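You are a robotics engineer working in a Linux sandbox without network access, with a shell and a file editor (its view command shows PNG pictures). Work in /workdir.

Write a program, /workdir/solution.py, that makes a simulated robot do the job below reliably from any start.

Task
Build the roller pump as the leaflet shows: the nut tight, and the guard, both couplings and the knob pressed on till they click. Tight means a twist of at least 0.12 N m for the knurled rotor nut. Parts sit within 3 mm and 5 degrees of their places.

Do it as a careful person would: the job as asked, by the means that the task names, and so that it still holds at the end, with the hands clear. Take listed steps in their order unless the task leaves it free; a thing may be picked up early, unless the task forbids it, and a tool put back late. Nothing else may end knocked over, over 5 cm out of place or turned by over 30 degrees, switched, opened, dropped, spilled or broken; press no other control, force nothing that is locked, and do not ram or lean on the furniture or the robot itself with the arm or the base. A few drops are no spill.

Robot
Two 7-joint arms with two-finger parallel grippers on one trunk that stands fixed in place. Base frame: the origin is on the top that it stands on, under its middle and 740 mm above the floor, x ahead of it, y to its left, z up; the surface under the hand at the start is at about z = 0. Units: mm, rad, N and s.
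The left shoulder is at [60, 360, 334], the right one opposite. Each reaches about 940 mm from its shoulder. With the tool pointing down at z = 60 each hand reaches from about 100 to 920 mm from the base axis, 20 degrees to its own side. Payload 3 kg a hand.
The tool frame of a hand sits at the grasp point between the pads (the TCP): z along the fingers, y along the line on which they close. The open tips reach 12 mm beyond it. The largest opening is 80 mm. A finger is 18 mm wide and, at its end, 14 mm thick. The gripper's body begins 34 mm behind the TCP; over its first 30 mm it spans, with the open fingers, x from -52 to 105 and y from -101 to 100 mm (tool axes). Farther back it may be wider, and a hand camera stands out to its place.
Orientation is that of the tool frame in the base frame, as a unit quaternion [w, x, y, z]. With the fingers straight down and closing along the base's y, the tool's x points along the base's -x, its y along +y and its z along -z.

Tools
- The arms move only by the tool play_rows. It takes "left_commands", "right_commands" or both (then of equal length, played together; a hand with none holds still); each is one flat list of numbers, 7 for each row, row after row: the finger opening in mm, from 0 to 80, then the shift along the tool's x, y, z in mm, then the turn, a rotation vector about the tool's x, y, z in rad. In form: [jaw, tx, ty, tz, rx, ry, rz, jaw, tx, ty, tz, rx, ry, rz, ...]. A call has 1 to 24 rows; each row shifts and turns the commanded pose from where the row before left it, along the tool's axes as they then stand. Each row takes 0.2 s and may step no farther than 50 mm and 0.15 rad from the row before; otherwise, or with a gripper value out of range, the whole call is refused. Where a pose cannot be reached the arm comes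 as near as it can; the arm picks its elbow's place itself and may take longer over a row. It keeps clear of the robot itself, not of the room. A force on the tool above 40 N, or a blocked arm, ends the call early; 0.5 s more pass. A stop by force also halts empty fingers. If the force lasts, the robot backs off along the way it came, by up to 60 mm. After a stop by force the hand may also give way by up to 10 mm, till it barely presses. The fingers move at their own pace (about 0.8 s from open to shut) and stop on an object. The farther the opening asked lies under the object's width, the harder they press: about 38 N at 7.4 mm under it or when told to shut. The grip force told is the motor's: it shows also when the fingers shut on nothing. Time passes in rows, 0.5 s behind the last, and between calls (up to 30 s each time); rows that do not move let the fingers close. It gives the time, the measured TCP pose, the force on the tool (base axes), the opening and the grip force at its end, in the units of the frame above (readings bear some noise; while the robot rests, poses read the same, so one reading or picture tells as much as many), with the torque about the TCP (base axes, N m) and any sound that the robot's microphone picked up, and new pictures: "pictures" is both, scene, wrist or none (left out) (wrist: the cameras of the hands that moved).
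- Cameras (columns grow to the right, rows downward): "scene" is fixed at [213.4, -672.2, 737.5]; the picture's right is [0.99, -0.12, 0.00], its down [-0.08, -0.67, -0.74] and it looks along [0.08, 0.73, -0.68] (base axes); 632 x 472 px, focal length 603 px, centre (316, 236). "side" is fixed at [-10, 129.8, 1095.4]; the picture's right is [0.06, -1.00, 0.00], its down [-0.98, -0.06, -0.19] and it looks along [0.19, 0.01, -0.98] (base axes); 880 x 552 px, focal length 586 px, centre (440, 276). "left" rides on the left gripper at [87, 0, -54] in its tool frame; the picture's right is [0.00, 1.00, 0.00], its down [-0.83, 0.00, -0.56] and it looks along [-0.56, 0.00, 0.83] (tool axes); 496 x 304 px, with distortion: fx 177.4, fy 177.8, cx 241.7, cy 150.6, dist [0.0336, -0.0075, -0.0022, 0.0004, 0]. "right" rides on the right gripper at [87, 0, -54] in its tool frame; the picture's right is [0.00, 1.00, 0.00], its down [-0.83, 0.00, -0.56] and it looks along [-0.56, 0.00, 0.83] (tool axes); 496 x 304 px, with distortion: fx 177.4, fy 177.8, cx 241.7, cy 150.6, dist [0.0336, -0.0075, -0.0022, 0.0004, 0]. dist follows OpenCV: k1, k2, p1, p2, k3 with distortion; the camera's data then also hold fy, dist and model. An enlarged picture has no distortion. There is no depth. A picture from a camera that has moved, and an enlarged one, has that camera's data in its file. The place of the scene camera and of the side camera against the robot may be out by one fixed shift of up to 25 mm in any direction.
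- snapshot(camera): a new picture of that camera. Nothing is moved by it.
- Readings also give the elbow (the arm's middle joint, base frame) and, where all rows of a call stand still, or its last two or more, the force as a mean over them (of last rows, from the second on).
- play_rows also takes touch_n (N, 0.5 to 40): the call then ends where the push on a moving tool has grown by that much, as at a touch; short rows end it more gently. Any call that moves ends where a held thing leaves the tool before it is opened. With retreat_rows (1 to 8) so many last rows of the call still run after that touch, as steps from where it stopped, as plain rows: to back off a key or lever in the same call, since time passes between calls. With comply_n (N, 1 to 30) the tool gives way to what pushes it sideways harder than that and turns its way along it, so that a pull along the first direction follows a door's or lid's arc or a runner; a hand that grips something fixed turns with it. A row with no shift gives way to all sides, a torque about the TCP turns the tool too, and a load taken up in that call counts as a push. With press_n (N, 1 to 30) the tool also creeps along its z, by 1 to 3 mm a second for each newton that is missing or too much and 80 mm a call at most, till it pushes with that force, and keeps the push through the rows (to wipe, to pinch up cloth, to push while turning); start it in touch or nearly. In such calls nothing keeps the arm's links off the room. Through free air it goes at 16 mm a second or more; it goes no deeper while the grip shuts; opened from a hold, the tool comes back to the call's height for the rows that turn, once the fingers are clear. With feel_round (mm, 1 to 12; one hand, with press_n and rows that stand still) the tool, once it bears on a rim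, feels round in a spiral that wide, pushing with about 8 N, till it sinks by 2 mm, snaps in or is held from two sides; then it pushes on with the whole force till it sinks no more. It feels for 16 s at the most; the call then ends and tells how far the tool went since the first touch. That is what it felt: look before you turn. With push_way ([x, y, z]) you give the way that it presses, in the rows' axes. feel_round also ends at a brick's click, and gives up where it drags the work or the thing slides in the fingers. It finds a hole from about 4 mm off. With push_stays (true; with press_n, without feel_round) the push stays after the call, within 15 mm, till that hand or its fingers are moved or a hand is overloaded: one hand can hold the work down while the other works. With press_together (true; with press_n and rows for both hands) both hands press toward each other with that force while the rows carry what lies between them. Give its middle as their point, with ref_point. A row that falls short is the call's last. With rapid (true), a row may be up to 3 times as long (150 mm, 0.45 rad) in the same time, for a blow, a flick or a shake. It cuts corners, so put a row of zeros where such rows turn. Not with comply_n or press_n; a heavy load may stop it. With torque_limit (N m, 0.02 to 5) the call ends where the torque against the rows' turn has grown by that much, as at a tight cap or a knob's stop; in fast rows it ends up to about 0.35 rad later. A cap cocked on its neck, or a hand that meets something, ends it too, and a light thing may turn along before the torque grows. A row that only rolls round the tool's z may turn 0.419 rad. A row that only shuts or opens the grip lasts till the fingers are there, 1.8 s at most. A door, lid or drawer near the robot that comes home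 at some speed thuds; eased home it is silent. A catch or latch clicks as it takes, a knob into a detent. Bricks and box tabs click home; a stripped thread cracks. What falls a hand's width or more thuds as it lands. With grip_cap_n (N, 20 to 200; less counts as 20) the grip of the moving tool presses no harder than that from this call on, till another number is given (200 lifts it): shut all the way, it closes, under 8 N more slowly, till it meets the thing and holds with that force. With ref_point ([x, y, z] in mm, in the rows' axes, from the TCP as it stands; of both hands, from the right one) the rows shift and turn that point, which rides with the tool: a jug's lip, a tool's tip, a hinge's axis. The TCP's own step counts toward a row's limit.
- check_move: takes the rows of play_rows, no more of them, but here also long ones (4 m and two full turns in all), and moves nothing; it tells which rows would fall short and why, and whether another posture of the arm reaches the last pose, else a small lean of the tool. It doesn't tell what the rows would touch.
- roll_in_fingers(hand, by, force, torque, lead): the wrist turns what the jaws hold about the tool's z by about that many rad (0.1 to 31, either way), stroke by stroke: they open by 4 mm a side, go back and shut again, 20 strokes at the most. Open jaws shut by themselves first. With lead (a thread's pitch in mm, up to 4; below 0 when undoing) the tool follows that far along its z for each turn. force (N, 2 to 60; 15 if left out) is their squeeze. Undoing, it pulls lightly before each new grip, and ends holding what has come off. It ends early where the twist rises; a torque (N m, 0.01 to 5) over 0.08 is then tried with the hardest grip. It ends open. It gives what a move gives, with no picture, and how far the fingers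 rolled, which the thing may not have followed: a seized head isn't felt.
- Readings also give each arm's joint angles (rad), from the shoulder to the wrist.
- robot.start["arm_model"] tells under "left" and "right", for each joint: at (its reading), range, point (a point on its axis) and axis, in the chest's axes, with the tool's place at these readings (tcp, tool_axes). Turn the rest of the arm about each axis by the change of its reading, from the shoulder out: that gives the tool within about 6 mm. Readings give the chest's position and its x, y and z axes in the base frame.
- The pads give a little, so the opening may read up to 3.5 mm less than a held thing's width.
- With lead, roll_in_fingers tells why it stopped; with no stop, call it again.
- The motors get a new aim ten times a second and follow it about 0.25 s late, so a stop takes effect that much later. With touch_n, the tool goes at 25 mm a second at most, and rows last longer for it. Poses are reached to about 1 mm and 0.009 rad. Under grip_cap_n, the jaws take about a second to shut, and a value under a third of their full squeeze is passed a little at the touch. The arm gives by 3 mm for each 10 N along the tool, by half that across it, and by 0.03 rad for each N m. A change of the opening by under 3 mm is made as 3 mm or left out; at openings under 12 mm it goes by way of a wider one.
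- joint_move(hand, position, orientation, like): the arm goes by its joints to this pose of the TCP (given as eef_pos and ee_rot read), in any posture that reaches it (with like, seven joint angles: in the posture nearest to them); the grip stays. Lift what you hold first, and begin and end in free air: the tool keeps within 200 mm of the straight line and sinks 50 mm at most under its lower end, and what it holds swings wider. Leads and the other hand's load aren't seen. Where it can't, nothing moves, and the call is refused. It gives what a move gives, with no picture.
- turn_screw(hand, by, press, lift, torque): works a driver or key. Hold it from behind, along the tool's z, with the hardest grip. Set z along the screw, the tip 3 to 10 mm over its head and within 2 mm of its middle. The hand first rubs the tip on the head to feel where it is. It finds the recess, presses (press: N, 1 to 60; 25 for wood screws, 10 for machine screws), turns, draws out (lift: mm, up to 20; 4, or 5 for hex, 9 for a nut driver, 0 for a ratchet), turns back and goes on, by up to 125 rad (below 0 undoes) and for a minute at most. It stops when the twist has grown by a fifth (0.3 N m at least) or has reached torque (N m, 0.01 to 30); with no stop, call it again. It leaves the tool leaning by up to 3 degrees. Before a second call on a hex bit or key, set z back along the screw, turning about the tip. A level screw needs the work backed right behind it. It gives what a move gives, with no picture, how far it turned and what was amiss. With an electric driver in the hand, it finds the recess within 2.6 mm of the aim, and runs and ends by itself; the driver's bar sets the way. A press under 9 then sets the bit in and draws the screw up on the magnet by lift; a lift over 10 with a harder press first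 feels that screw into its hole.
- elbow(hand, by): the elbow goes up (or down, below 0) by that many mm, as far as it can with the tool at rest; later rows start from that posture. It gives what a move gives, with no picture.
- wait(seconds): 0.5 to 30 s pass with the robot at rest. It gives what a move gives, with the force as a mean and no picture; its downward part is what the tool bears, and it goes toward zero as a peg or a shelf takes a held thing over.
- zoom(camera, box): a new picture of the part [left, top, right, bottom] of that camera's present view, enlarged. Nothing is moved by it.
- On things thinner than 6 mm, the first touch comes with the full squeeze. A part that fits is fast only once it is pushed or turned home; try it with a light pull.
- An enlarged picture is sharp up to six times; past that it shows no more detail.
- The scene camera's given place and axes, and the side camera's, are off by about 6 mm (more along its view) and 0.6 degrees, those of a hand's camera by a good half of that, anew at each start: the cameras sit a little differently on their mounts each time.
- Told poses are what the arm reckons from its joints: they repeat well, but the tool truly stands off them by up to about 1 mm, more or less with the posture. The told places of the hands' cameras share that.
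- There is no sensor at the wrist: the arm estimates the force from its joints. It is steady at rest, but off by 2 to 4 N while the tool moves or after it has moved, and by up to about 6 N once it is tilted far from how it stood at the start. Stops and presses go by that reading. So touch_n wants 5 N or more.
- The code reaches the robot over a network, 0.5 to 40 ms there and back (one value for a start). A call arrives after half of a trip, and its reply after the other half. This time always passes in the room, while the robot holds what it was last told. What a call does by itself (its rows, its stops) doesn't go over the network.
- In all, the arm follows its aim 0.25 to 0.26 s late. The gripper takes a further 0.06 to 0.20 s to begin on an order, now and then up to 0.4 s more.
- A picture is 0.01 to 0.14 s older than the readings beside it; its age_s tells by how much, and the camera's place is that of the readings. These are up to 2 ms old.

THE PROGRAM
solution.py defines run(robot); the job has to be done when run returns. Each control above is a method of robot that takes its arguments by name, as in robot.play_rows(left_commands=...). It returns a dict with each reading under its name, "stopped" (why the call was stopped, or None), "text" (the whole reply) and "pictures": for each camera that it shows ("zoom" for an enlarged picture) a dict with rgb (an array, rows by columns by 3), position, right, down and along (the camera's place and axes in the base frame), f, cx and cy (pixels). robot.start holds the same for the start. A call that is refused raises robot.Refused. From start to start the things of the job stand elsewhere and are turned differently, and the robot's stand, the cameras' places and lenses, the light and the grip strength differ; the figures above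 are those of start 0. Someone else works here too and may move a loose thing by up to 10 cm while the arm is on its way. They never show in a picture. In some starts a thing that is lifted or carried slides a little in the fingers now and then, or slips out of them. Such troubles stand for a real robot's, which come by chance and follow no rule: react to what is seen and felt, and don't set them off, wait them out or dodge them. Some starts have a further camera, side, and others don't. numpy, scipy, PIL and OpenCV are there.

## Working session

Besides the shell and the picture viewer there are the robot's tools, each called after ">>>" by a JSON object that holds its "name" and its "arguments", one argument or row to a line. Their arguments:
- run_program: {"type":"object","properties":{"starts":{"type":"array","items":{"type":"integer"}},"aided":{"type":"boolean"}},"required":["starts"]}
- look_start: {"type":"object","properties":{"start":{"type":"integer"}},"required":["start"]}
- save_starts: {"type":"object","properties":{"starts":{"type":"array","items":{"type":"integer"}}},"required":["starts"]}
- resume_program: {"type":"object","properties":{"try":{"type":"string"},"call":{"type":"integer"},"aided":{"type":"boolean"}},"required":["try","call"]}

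Start 0 reads:
clock: 0.0
left_eef_pos: [425.7, 405.3, 374.1]
left_ee_rot: [-0.001, 0.001, 1.0, 0.002]
left_force: [0.0, 0.0, 0.0]
left_moment: [0.0, 0.0, 0.0]
left_gripper_width: 80.0
left_finger_force: 0.0
left_joint angles: [-0.098, -0.59, -0.021, 2.529, -0.016, 1.204, -0.112]
left_elbow: [-47.0, 351.0, 643.0]
right_eef_pos: [485.2, -8.1, 278.0]
right_ee_rot: [0.0, 0.0, 1.0, 0.0]
right_force: [0.0, 0.0, 0.0]
right_moment: [0.0, 0.0, 0.0]
right_gripper_width: 80.0
right_finger_force: 0.1
right_joint angles: [0.6, 0.07, 0.093, 2.128, -0.009, 0.944, 0.696]
right_elbow: [141.9, -295.0, 643.9]
chest position: [0.1, 0.2, 334.1]
chest axes: [[1.0, 0.0004, 0.0], [-0.0004, 1.0, 0.0], [0.0, 0.0, 1.0]]
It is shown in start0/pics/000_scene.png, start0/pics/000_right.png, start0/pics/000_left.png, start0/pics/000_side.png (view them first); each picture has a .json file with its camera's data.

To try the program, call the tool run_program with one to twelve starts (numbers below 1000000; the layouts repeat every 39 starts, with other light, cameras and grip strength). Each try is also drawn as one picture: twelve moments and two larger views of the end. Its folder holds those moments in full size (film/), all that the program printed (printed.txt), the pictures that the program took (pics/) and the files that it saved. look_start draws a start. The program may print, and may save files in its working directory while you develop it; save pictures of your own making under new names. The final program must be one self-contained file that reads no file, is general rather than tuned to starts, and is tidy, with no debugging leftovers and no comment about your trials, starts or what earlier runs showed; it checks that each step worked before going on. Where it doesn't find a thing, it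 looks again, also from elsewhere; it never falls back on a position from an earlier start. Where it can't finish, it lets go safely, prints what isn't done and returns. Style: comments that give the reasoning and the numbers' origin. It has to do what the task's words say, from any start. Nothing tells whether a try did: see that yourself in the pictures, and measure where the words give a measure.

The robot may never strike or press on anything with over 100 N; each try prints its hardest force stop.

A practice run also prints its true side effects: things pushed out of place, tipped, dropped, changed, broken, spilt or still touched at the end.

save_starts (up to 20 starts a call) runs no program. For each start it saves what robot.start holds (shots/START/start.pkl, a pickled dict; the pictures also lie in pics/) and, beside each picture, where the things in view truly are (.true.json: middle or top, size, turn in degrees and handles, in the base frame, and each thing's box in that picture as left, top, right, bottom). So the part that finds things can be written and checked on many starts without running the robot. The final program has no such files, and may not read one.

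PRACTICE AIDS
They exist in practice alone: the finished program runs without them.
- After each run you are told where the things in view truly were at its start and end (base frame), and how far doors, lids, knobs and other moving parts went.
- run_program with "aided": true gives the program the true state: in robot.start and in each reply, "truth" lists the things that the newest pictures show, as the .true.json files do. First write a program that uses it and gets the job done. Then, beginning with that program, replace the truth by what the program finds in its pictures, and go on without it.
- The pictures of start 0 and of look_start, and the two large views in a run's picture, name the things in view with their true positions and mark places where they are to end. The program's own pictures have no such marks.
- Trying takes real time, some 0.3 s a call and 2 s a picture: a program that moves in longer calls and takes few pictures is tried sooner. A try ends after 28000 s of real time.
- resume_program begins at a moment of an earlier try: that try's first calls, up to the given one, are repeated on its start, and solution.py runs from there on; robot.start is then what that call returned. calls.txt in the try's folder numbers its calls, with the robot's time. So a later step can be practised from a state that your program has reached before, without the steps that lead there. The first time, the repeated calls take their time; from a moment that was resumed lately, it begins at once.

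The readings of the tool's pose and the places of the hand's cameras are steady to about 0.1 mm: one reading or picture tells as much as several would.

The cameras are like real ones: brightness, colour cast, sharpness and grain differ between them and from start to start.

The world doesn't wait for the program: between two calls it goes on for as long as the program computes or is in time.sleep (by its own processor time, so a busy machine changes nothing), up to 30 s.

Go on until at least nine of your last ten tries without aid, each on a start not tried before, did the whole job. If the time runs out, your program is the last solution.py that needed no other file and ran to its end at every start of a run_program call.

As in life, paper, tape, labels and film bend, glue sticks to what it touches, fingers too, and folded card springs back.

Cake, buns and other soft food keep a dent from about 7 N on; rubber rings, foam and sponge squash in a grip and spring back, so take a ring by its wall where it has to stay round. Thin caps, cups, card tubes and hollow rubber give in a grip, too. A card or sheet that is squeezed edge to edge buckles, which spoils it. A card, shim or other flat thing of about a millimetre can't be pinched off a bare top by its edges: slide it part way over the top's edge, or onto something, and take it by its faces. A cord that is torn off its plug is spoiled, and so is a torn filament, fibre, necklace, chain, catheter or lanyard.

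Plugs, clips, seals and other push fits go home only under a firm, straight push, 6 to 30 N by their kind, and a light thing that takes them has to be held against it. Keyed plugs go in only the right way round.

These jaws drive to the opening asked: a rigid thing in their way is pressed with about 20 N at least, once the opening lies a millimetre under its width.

```bash
cd /workdir; ls -laR . | head -100; nproc; free -g; python3 -c "import sys, numpy, scipy, cv2, PIL; print(sys.version, numpy.__version__, scipy.__version__, cv2.__version__, PIL.__version__)"
```

```text
.:
total 16
drwxr-xr-x  4 agent agent 4096 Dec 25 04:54 .
drwxr-xr-x 22 root  root  4096 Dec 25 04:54 ..
drwxr-xr-x  2 agent agent 4096 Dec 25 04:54 pics
drwxr-xr-x  3 agent agent 4096 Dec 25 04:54 start0

./pics:
total 8
drwxr-xr-x 2 agent agent 4096 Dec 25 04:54 .
drwxr-xr-x 4 agent agent 4096 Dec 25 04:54 ..

./start0:
total 12
drwxr-xr-x 3 agent agent 4096 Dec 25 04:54 .
drwxr-xr-x 4 agent agent 4096 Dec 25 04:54 ..
drwxr-xr-x 2 agent agent 4096 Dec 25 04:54 pics

./start0/pics:
total 1624
drwxr-xr-x 2 agent agent   4096 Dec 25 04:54 .
drwxr-xr-x 3 agent agent   4096 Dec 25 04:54 ..
-rw-r--r-- 1 agent agent    272 Jan  1  1970 000_left.json
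-rw-r--r-- 1 agent agent 230713 Jan  1  1970 000_left.png
-rw-r--r-- 1 agent agent    272 Jan  1  1970 000_right.json
-rw-r--r-- 1 agent agent 233673 Jan  1  1970 000_right.png
-rw-r--r-- 1 agent agent    196 Jan  1  1970 000_scene.json
-rw-r--r-- 1 agent agent 486133 Jan  1  1970 000_scene.png
-rw-r--r-- 1 agent agent    193 Jan  1  1970 000_side.json
-rw-r--r-- 1 agent agent 676541 Jan  1  1970 000_side.png
2
               total        used        free      shared  buff/cache   available
Mem:               3           0           3           0           0           3
Swap:              0           0           0
3.13.15 (main, Aug  5 2026, 12:25:43) [GCC 15.3.0] 2.3.5 1.16.1 4.12.0 12.3.0
```

View /workdir/start0/pics/000_scene.png

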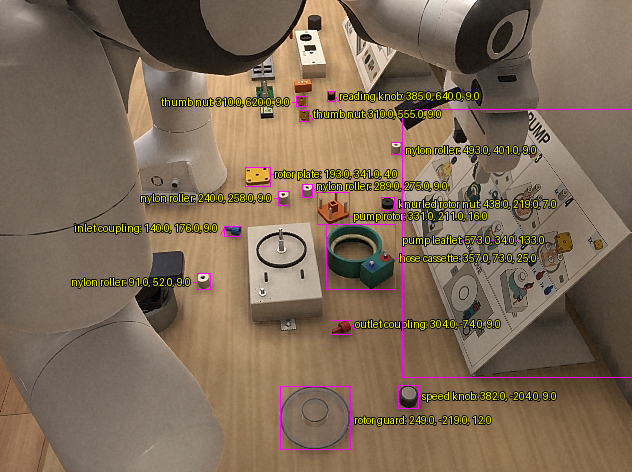

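View /workdir/start0/pics/000_side.png

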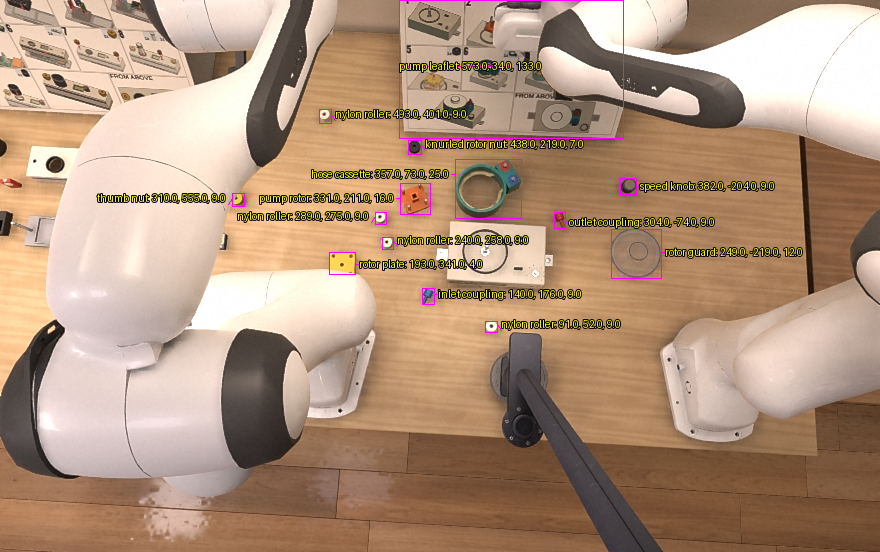

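View /workdir/start0/pics/000_right.png

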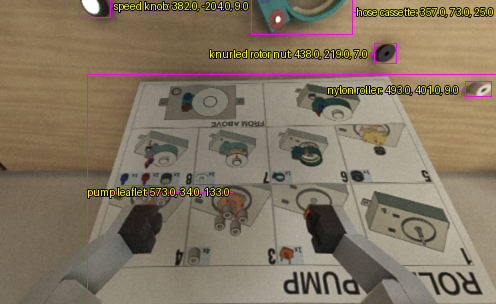

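View /workdir/start0/pics/000_left.png

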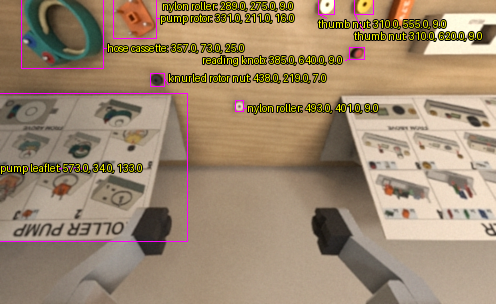

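>>> {"name": "save_starts", "arguments": {
  "starts": [0,1,2,3,4,5,6,7,8,9,10,11,12,13,14,15,16,17,18,19]
}}

```text
shots/0: start.pkl, pics/000_scene.true.json, pics/000_right.true.json, pics/000_left.true.json, pics/000_side.true.json
shots/1: start.pkl, pics/000_scene.true.json, pics/000_right.true.json, pics/000_left.true.json, pics/000_side.true.json
shots/2: start.pkl, pics/000_scene.true.json, pics/000_right.true.json, pics/000_left.true.json, pics/000_side.true.json
shots/3: start.pkl, pics/000_scene.true.json, pics/000_right.true.json, pics/000_left.true.json, pics/000_side.true.json
shots/4: start.pkl, pics/000_scene.true.json, pics/000_right.true.json, pics/000_left.true.json, pics/000_side.true.json
shots/5: start.pkl, pics/000_scene.true.json, pics/000_right.true.json, pics/000_left.true.json, pics/000_side.true.json
shots/6: start.pkl, pics/000_scene.true.json, pics/000_right.true.json, pics/000_left.true.json, pics/000_side.true.json
shots/7: start.pkl, pics/000_scene.true.json, pics/000_right.true.json, pics/000_left.true.json, pics/000_side.true.json
shots/8: start.pkl, pics/000_scene.true.json, pics/000_right.true.json, pics/000_left.true.json, pics/000_side.true.json
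shots/9: start.pkl, pics/000_scene.true.json, pics/000_right.true.json, pics/000_left.true.json, pics/000_side.true.json
shots/10: start.pkl, pics/000_scene.true.json, pics/000_right.true.json, pics/000_left.true.json, pics/000_side.true.json
shots/11: start.pkl, pics/000_scene.true.json, pics/000_right.true.json, pics/000_left.true.json, pics/000_side.true.json
shots/12: start.pkl, pics/000_scene.true.json, pics/000_right.true.json, pics/000_left.true.json, pics/000_side.true.json
shots/13: start.pkl, pics/000_scene.true.json, pics/000_right.true.json, pics/000_left.true.json, pics/000_side.true.json
shots/14: start.pkl, pics/000_scene.true.json, pics/000_right.true.json, pics/000_left.true.json, pics/000_side.true.json
shots/15: start.pkl, pics/000_scene.true.json, pics/000_right.true.json, pics/000_left.true.json, pics/000_side.true.json
shots/16: start.pkl, pics/000_scene.true.json, pics/000_right.true.json, pics/000_left.true.json, pics/000_side.true.json
shots/17: start.pkl, pics/000_scene.true.json, pics/000_right.true.json, pics/000_left.true.json, pics/000_side.true.json
shots/18: start.pkl, pics/000_scene.true.json, pics/000_right.true.json, pics/000_left.true.json, pics/000_side.true.json
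shots/19: start.pkl, pics/000_scene.true.json, pics/000_right.true.json, pics/000_left.true.json, pics/000_side.true.json
```

```bash
cd /workdir; cat start0/pics/*.json; ls shots | head; ls -R shots/0
```

```text
{"position": [338.5, 406.1, 428.5], "right": [0.0026, 1.0, 0.0014], "down": [0.8267, -0.0029, 0.5625], "along": [0.5625, -0.0003, -0.8267], "f": 177.4, "cx": 241.7, "cy": 150.6, "fy": 177.8, "dist": [0.0336, -0.0075, -0.0022, 0.0004, 0], "model": "radial", "age_s": 0.013}{"position": [398.6, -8.8, 331.6], "right": [-0.0005, 1.0, -0.0021], "down": [0.8262, 0.0015, 0.5634], "along": [0.5634, -0.0015, -0.8262], "f": 177.4, "cx": 241.7, "cy": 150.6, "fy": 177.8, "dist": [0.0336, -0.0075, -0.0022, 0.0004, 0], "model": "radial", "age_s": 0.026}{"position": [213.4, -672.2, 737.5], "right": [0.9934, -0.1151, 0.0], "down": [-0.0779, -0.6721, -0.7363], "along": [0.0848, 0.7314, -0.6766], "f": 603.3, "cx": 316.0, "cy": 236.0, "age_s": 0.083}{"position": [-10.0, 129.8, 1095.4], "right": [0.0644, -0.9979, 0.0], "down": [-0.98, -0.0632, -0.1889], "along": [0.1885, 0.0122, -0.982], "f": 586.1, "cx": 440.0, "cy": 276.0, "age_s": 0.068}0
1
10
11
12
13
14
15
16
17
shots/0:
pics
start.pkl

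shots/0/pics:
000_left.json
000_left.png
000_left.true.json
000_right.json
000_right.png
000_right.true.json
000_scene.json
000_scene.png
000_scene.true.json
000_side.json
000_side.png
000_side.true.json
```

>>> {"name": "save_starts", "arguments": {
  "starts": [20,21,22,23,24,25,26,27,28,29,30,31,32,33,34,35,36,37,38]
}}

```text
shots/20: start.pkl, pics/000_scene.true.json, pics/000_right.true.json, pics/000_left.true.json, pics/000_side.true.json
shots/21: start.pkl, pics/000_scene.true.json, pics/000_right.true.json, pics/000_left.true.json, pics/000_side.true.json
shots/22: start.pkl, pics/000_scene.true.json, pics/000_right.true.json, pics/000_left.true.json, pics/000_side.true.json
shots/23: start.pkl, pics/000_scene.true.json, pics/000_right.true.json, pics/000_left.true.json, pics/000_side.true.json
shots/24: start.pkl, pics/000_scene.true.json, pics/000_right.true.json, pics/000_left.true.json, pics/000_side.true.json
shots/25: start.pkl, pics/000_scene.true.json, pics/000_right.true.json, pics/000_left.true.json, pics/000_side.true.json
shots/26: start.pkl, pics/000_scene.true.json, pics/000_right.true.json, pics/000_left.true.json, pics/000_side.true.json
shots/27: start.pkl, pics/000_scene.true.json, pics/000_right.true.json, pics/000_left.true.json, pics/000_side.true.json
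shots/28: start.pkl, pics/000_scene.true.json, pics/000_right.true.json, pics/000_left.true.json, pics/000_side.true.json
shots/29: start.pkl, pics/000_scene.true.json, pics/000_right.true.json, pics/000_left.true.json, pics/000_side.true.json
shots/30: start.pkl, pics/000_scene.true.json, pics/000_right.true.json, pics/000_left.true.json, pics/000_side.true.json
shots/31: start.pkl, pics/000_scene.true.json, pics/000_right.true.json, pics/000_left.true.json, pics/000_side.true.json
shots/32: start.pkl, pics/000_scene.true.json, pics/000_right.true.json, pics/000_left.true.json, pics/000_side.true.json
shots/33: start.pkl, pics/000_scene.true.json, pics/000_right.true.json, pics/000_left.true.json, pics/000_side.true.json
shots/34: start.pkl, pics/000_scene.true.json, pics/000_right.true.json, pics/000_left.true.json, pics/000_side.true.json
shots/35: start.pkl, pics/000_scene.true.json, pics/000_right.true.json, pics/000_left.true.json, pics/000_side.true.json
shots/36: start.pkl, pics/000_scene.true.json, pics/000_right.true.json, pics/000_left.true.json, pics/000_side.true.json
shots/37: start.pkl, pics/000_scene.true.json, pics/000_right.true.json, pics/000_left.true.json, pics/000_side.true.json
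shots/38: start.pkl, pics/000_scene.true.json, pics/000_right.true.json, pics/000_left.true.json, pics/000_side.true.json
```

```bash
cd /workdir; cat shots/0/pics/000_scene.true.json; echo; python3 -c "
import pickle
s=pickle.load(open('shots/0/start.pkl','rb'))
for k,v in s.items():
    if k=='pictures':
        for c,p in v.items(): print(c,{a:(b.shape if hasattr(b,'shape') and a=='rgb' else b) for a,b in p.items()})
    else: print(k,repr(v))
"
```

```text
{"time_s": 0.0, "things": [{"name": "pump rotor", "centre": [331.0, 211.0, 16.0], "size": [48.0, 48.0, 32.0], "yaw": 114.0, "tilt": 0, "foot_top_z": [0.0, 33.0], "box": [317, 192, 349, 224]}, {"name": "nylon roller", "centre": [493.0, 401.0, 9.0], "size": [20.0, 20.0, 18.0], "yaw": 140.0, "tilt": 0, "foot_top_z": [0.0, 18.0], "box": [391, 142, 401, 154]}, {"name": "nylon roller", "centre": [240.0, 258.0, 9.0], "size": [20.0, 20.0, 18.0], "yaw": 47.0, "tilt": 0, "foot_top_z": [0.0, 18.0], "box": [278, 191, 289, 205]}, {"name": "nylon roller", "centre": [91.0, 52.0, 9.0], "size": [20.0, 20.0, 18.0], "yaw": -134.0, "tilt": 0, "foot_top_z": [0.0, 18.0], "box": [197, 273, 210, 289]}, {"name": "nylon roller", "centre": [289.0, 275.0, 9.0], "size": [20.0, 20.0, 18.0], "yaw": 88.0, "tilt": 0, "foot_top_z": [0.0, 18.0], "box": [302, 184, 312, 197]}, {"name": "rotor plate", "centre": [193.0, 341.0, 4.0], "size": [48.0, 48.0, 8.0], "yaw": -87.0, "tilt": 0, "foot_top_z": [0.0, 8.0], "box": [245, 167, 270, 186]}, {"name": "hose cassette", "centre": [357.0, 73.0, 25.0], "size": [122.0, 96.0, 49.0], "yaw": -58.0, "tilt": 0, "foot_top_z": [0.0, 49.0], "box": [326, 224, 395, 289]}, {"name": "knurled rotor nut", "centre": [438.0, 219.0, 7.0], "size": [24.0, 24.0, 14.0], "yaw": -84.0, "tilt": 0, "foot_top_z": [0.0, 14.0], "box": [381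, 197, 394, 210]}, {"name": "rotor guard", "centre": [249.0, -219.0, 12.0], "size": [96.0, 96.0, 24.0], "yaw": 166.0, "tilt": 0, "foot_top_z": [0.0, 24.0], "box": [280, 386, 350, 449]}, {"name": "inlet coupling", "centre": [140.0, 176.0, 9.0], "size": [17.0, 17.0, 29.0], "yaw": 157.0, "tilt": 90, "foot_top_z": [0.0, 17.0], "box": [224, 226, 241, 236]}, {"name": "outlet coupling", "centre": [304.0, -74.0, 9.0], "size": [17.0, 17.0, 29.0], "yaw": -158.0, "tilt": 90, "foot_top_z": [0.0, 17.0], "box": [331, 320, 351, 334]}, {"name": "speed knob", "centre": [382.0, -204.0, 9.0], "size": [26.0, 26.0, 17.0], "yaw": 48.0, "tilt": 0, "foot_top_z": [0.0, 17.0], "box": [398, 385, 418, 408]}, {"name": "pump leaflet", "centre": [573.0, 34.0, 133.0], "size": [420.0, 193.0, 265.0], "yaw": -89.0, "tilt": 0, "foot_top_z": [0.0, 265.0], "box": [402, 109, 632, 377]}, {"name": "thumb nut", "centre": [310.0, 555.0, 9.0], "size": [24.0, 24.0, 18.0], "yaw": 90.0, "tilt": 0, "foot_top_z": [0.0, 18.0], "box": [299, 110, 309, 121]}, {"name": "reading knob", "centre": [385.0, 640.0, 9.0], "size": [19.0, 19.0, 17.0], "yaw": 90.0, "tilt": 0, "foot_top_z": [0.0, 17.0], "box": [327, 91, 335, 101]}, {"name": "thumb nut", "centre": [310.0, 620.0, 9.0], "size": [24.0, 24.0, 18.0], "yaw": 90.0, "tilt": 0, "foot_top_z": [0.0, 18.0], "box": [296, 96, 307, 106]}]}
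stopped None
text 'clock: 0.0\nleft_eef_pos: [425.7, 405.3, 374.1]\nleft_ee_rot: [-0.001, 0.001, 1.0, 0.002]\nleft_force: [0.0, 0.0, 0.0]\nleft_moment: [0.0, 0.0, 0.0]\nleft_gripper_width: 80.0\nleft_finger_force: 0.0\nleft_joint angles: [-0.098, -0.59, -0.021, 2.529, -0.016, 1.204, -0.112]\nleft_elbow: [-47.0, 351.0, 643.0]\nright_eef_pos: [485.2, -8.1, 278.0]\nright_ee_rot: [0.0, 0.0, 1.0, 0.0]\nright_force: [0.0, 0.0, 0.0]\nright_moment: [0.0, 0.0, 0.0]\nright_gripper_width: 80.0\nright_finger_force: 0.1\nright_joint angles: [0.6, 0.07, 0.093, 2.128, -0.009, 0.944, 0.696]\nright_elbow: [141.9, -295.0, 643.9]\nchest position: [0.1, 0.2, 334.1]\nchest axes: [[1.0, 0.0004, 0.0], [-0.0004, 1.0, 0.0], [0.0, 0.0, 1.0]]'
clock 0.0
left_eef_pos [425.7, 405.3, 374.1]
left_ee_rot [-0.001, 0.001, 1.0, 0.002]
left_force [0.0, 0.0, 0.0]
left_moment [0.0, 0.0, 0.0]
left_gripper_width 80.0
left_finger_force 0.0
left_joint angles [-0.098, -0.59, -0.021, 2.529, -0.016, 1.204, -0.112]
left_elbow [-47.0, 351.0, 643.0]
right_eef_pos [485.2, -8.1, 278.0]
right_ee_rot [0.0, 0.0, 1.0, 0.0]
right_force [0.0, 0.0, 0.0]
right_moment [0.0, 0.0, 0.0]
right_gripper_width 80.0
right_finger_force 0.1
right_joint angles [0.6, 0.07, 0.093, 2.128, -0.009, 0.944, 0.696]
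right_elbow [141.9, -295.0, 643.9]
chest position [0.1, 0.2, 334.1]
chest axes [[1.0, 0.0004, 0.0], [-0.0004, 1.0, 0.0], [0.0, 0.0, 1.0]]
scene {'position': array([ 213.4, -672.2,  737.5]), 'right': array([ 0.9934, -0.1151,  0.    ]), 'down': array([-0.0779, -0.6721, -0.7363]), 'along': array([ 0.0848,  0.7314, -0.6766]), 'f': 603.3, 'cx': 316.0, 'cy': 236.0, 'age_s': 0.083, 'rgb': (472, 632, 3)}
right {'position': array([398.6,  -8.8, 331.6]), 'right': array([-5.0e-04,  1.0e+00, -2.1e-03]), 'down': array([0.8262, 0.0015, 0.5634]), 'along': array([ 0.5634, -0.0015, -0.8262]), 'f': 177.4, 'cx': 241.7, 'cy': 150.6, 'fy': 177.8, 'dist': array([ 0.0336, -0.0075, -0.0022,  0.0004,  0.    ]), 'model': 'radial', 'age_s': 0.026, 'rgb': (304, 496, 3)}
left {'position': array([338.5, 406.1, 428.5]), 'right': array([0.0026, 1.    , 0.0014]), 'down': array([ 0.8267, -0.0029,  0.5625]), 'along': array([ 5.625e-01, -3.000e-04, -8.267e-01]), 'f': 177.4, 'cx': 241.7, 'cy': 150.6, 'fy': 177.8, 'dist': array([ 0.0336, -0.0075, -0.0022,  0.0004,  0.    ]), 'model': 'radial', 'age_s': 0.013, 'rgb': (304, 496, 3)}
side {'position': array([ -10. ,  129.8, 1095.4]), 'right': array([ 0.0644, -0.9979,  0.    ]), 'down': array([-0.98  , -0.0632, -0.1889]), 'along': array([ 0.1885,  0.0122, -0.982 ]), 'f': 586.1, 'cx': 440.0, 'cy': 276.0, 'age_s': 0.068, 'rgb': (552, 880, 3)}
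arm_model {'left': {'at': [-0.09774, -0.58975, -0.02025, 2.52846, -0.01571, 1.20375, -0.11188], 'range': [[-2.86234, 2.86234], [-1.72788, 1.72788], [-2.86234, 2.86234], [0.10472, 3.03687], [-2.86234, 2.86234], [-0.57596, 3.12414], [-3.64774, 2.07694]], 'point': [[60.0, 360.0, 0.0], [60.0, 360.0, 0.0], [-114.9, 342.9, 262.7], [-46.8, 351.2, 308.5], [338.7, 394.8, 247.3], [338.7, 394.8, 247.3], [426.0, 404.8, 140.2]], 'axis': [[0.0, 0.0, -1.0], [-0.0975, 0.9952, 0.0], [0.5535, 0.0542, -0.8311], [-0.1142, 0.9934, -0.0112], [-0.9274, -0.1026, 0.3598], [-0.1086, 0.9941, 0.0035], [0.0015, -0.0033, 1.0]], 'slides': [False, False, False, False, False, False, False], 'tcp': [425.8, 405.1, 40.2], 'tool_axes': [[-1.0, 0.003, 0.0015], [0.003, 1.0, 0.0033], [-0.0015, 0.0033, -1.0]]}, 'right': {'at': [0.60022, 0.06999, 0.09233, 2.12791, -0.00803, 0.94422, 0.69656], 'range': [[-2.86234, 2.86234], [-1.72788, 1.72788], [-2.86234, 2.86234], [0.10472, 3.03687], [-2.86234, 2.86234], [-0.57596, 3.12414], [-3.64774, 2.07694]], 'point': [[60.0, -360.0, 0.0], [60.0, -360.0, 0.0], [78.2, -347.5, 315.3], [141.6, -295.0, 309.5], [417.6, -64.8, 151.1], [417.6, -64.8, 151.1], [485.1, -8.3, 44.1]], 'axis': [[0.0, 0.0, 1.0], [-0.5648, 0.8253, 0.0], [0.0577, 0.0395, 0.9976], [-0.6382, 0.7698, 0.0064], [0.6211, 0.5198, -0.5865], [-0.6418, 0.7668, -0.0001], [-0.0001, -0.0002, -1.0]], 'slides': [False, False, False, False, False, False, False], 'tcp': [485.1, -8.4, -55.9], 'tool_axes': [[-1.0, -0.0004, 0.0001], [-0.0004, 1.0, -0.0002], [-0.0001, -0.0002, -1.0]]}}
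```

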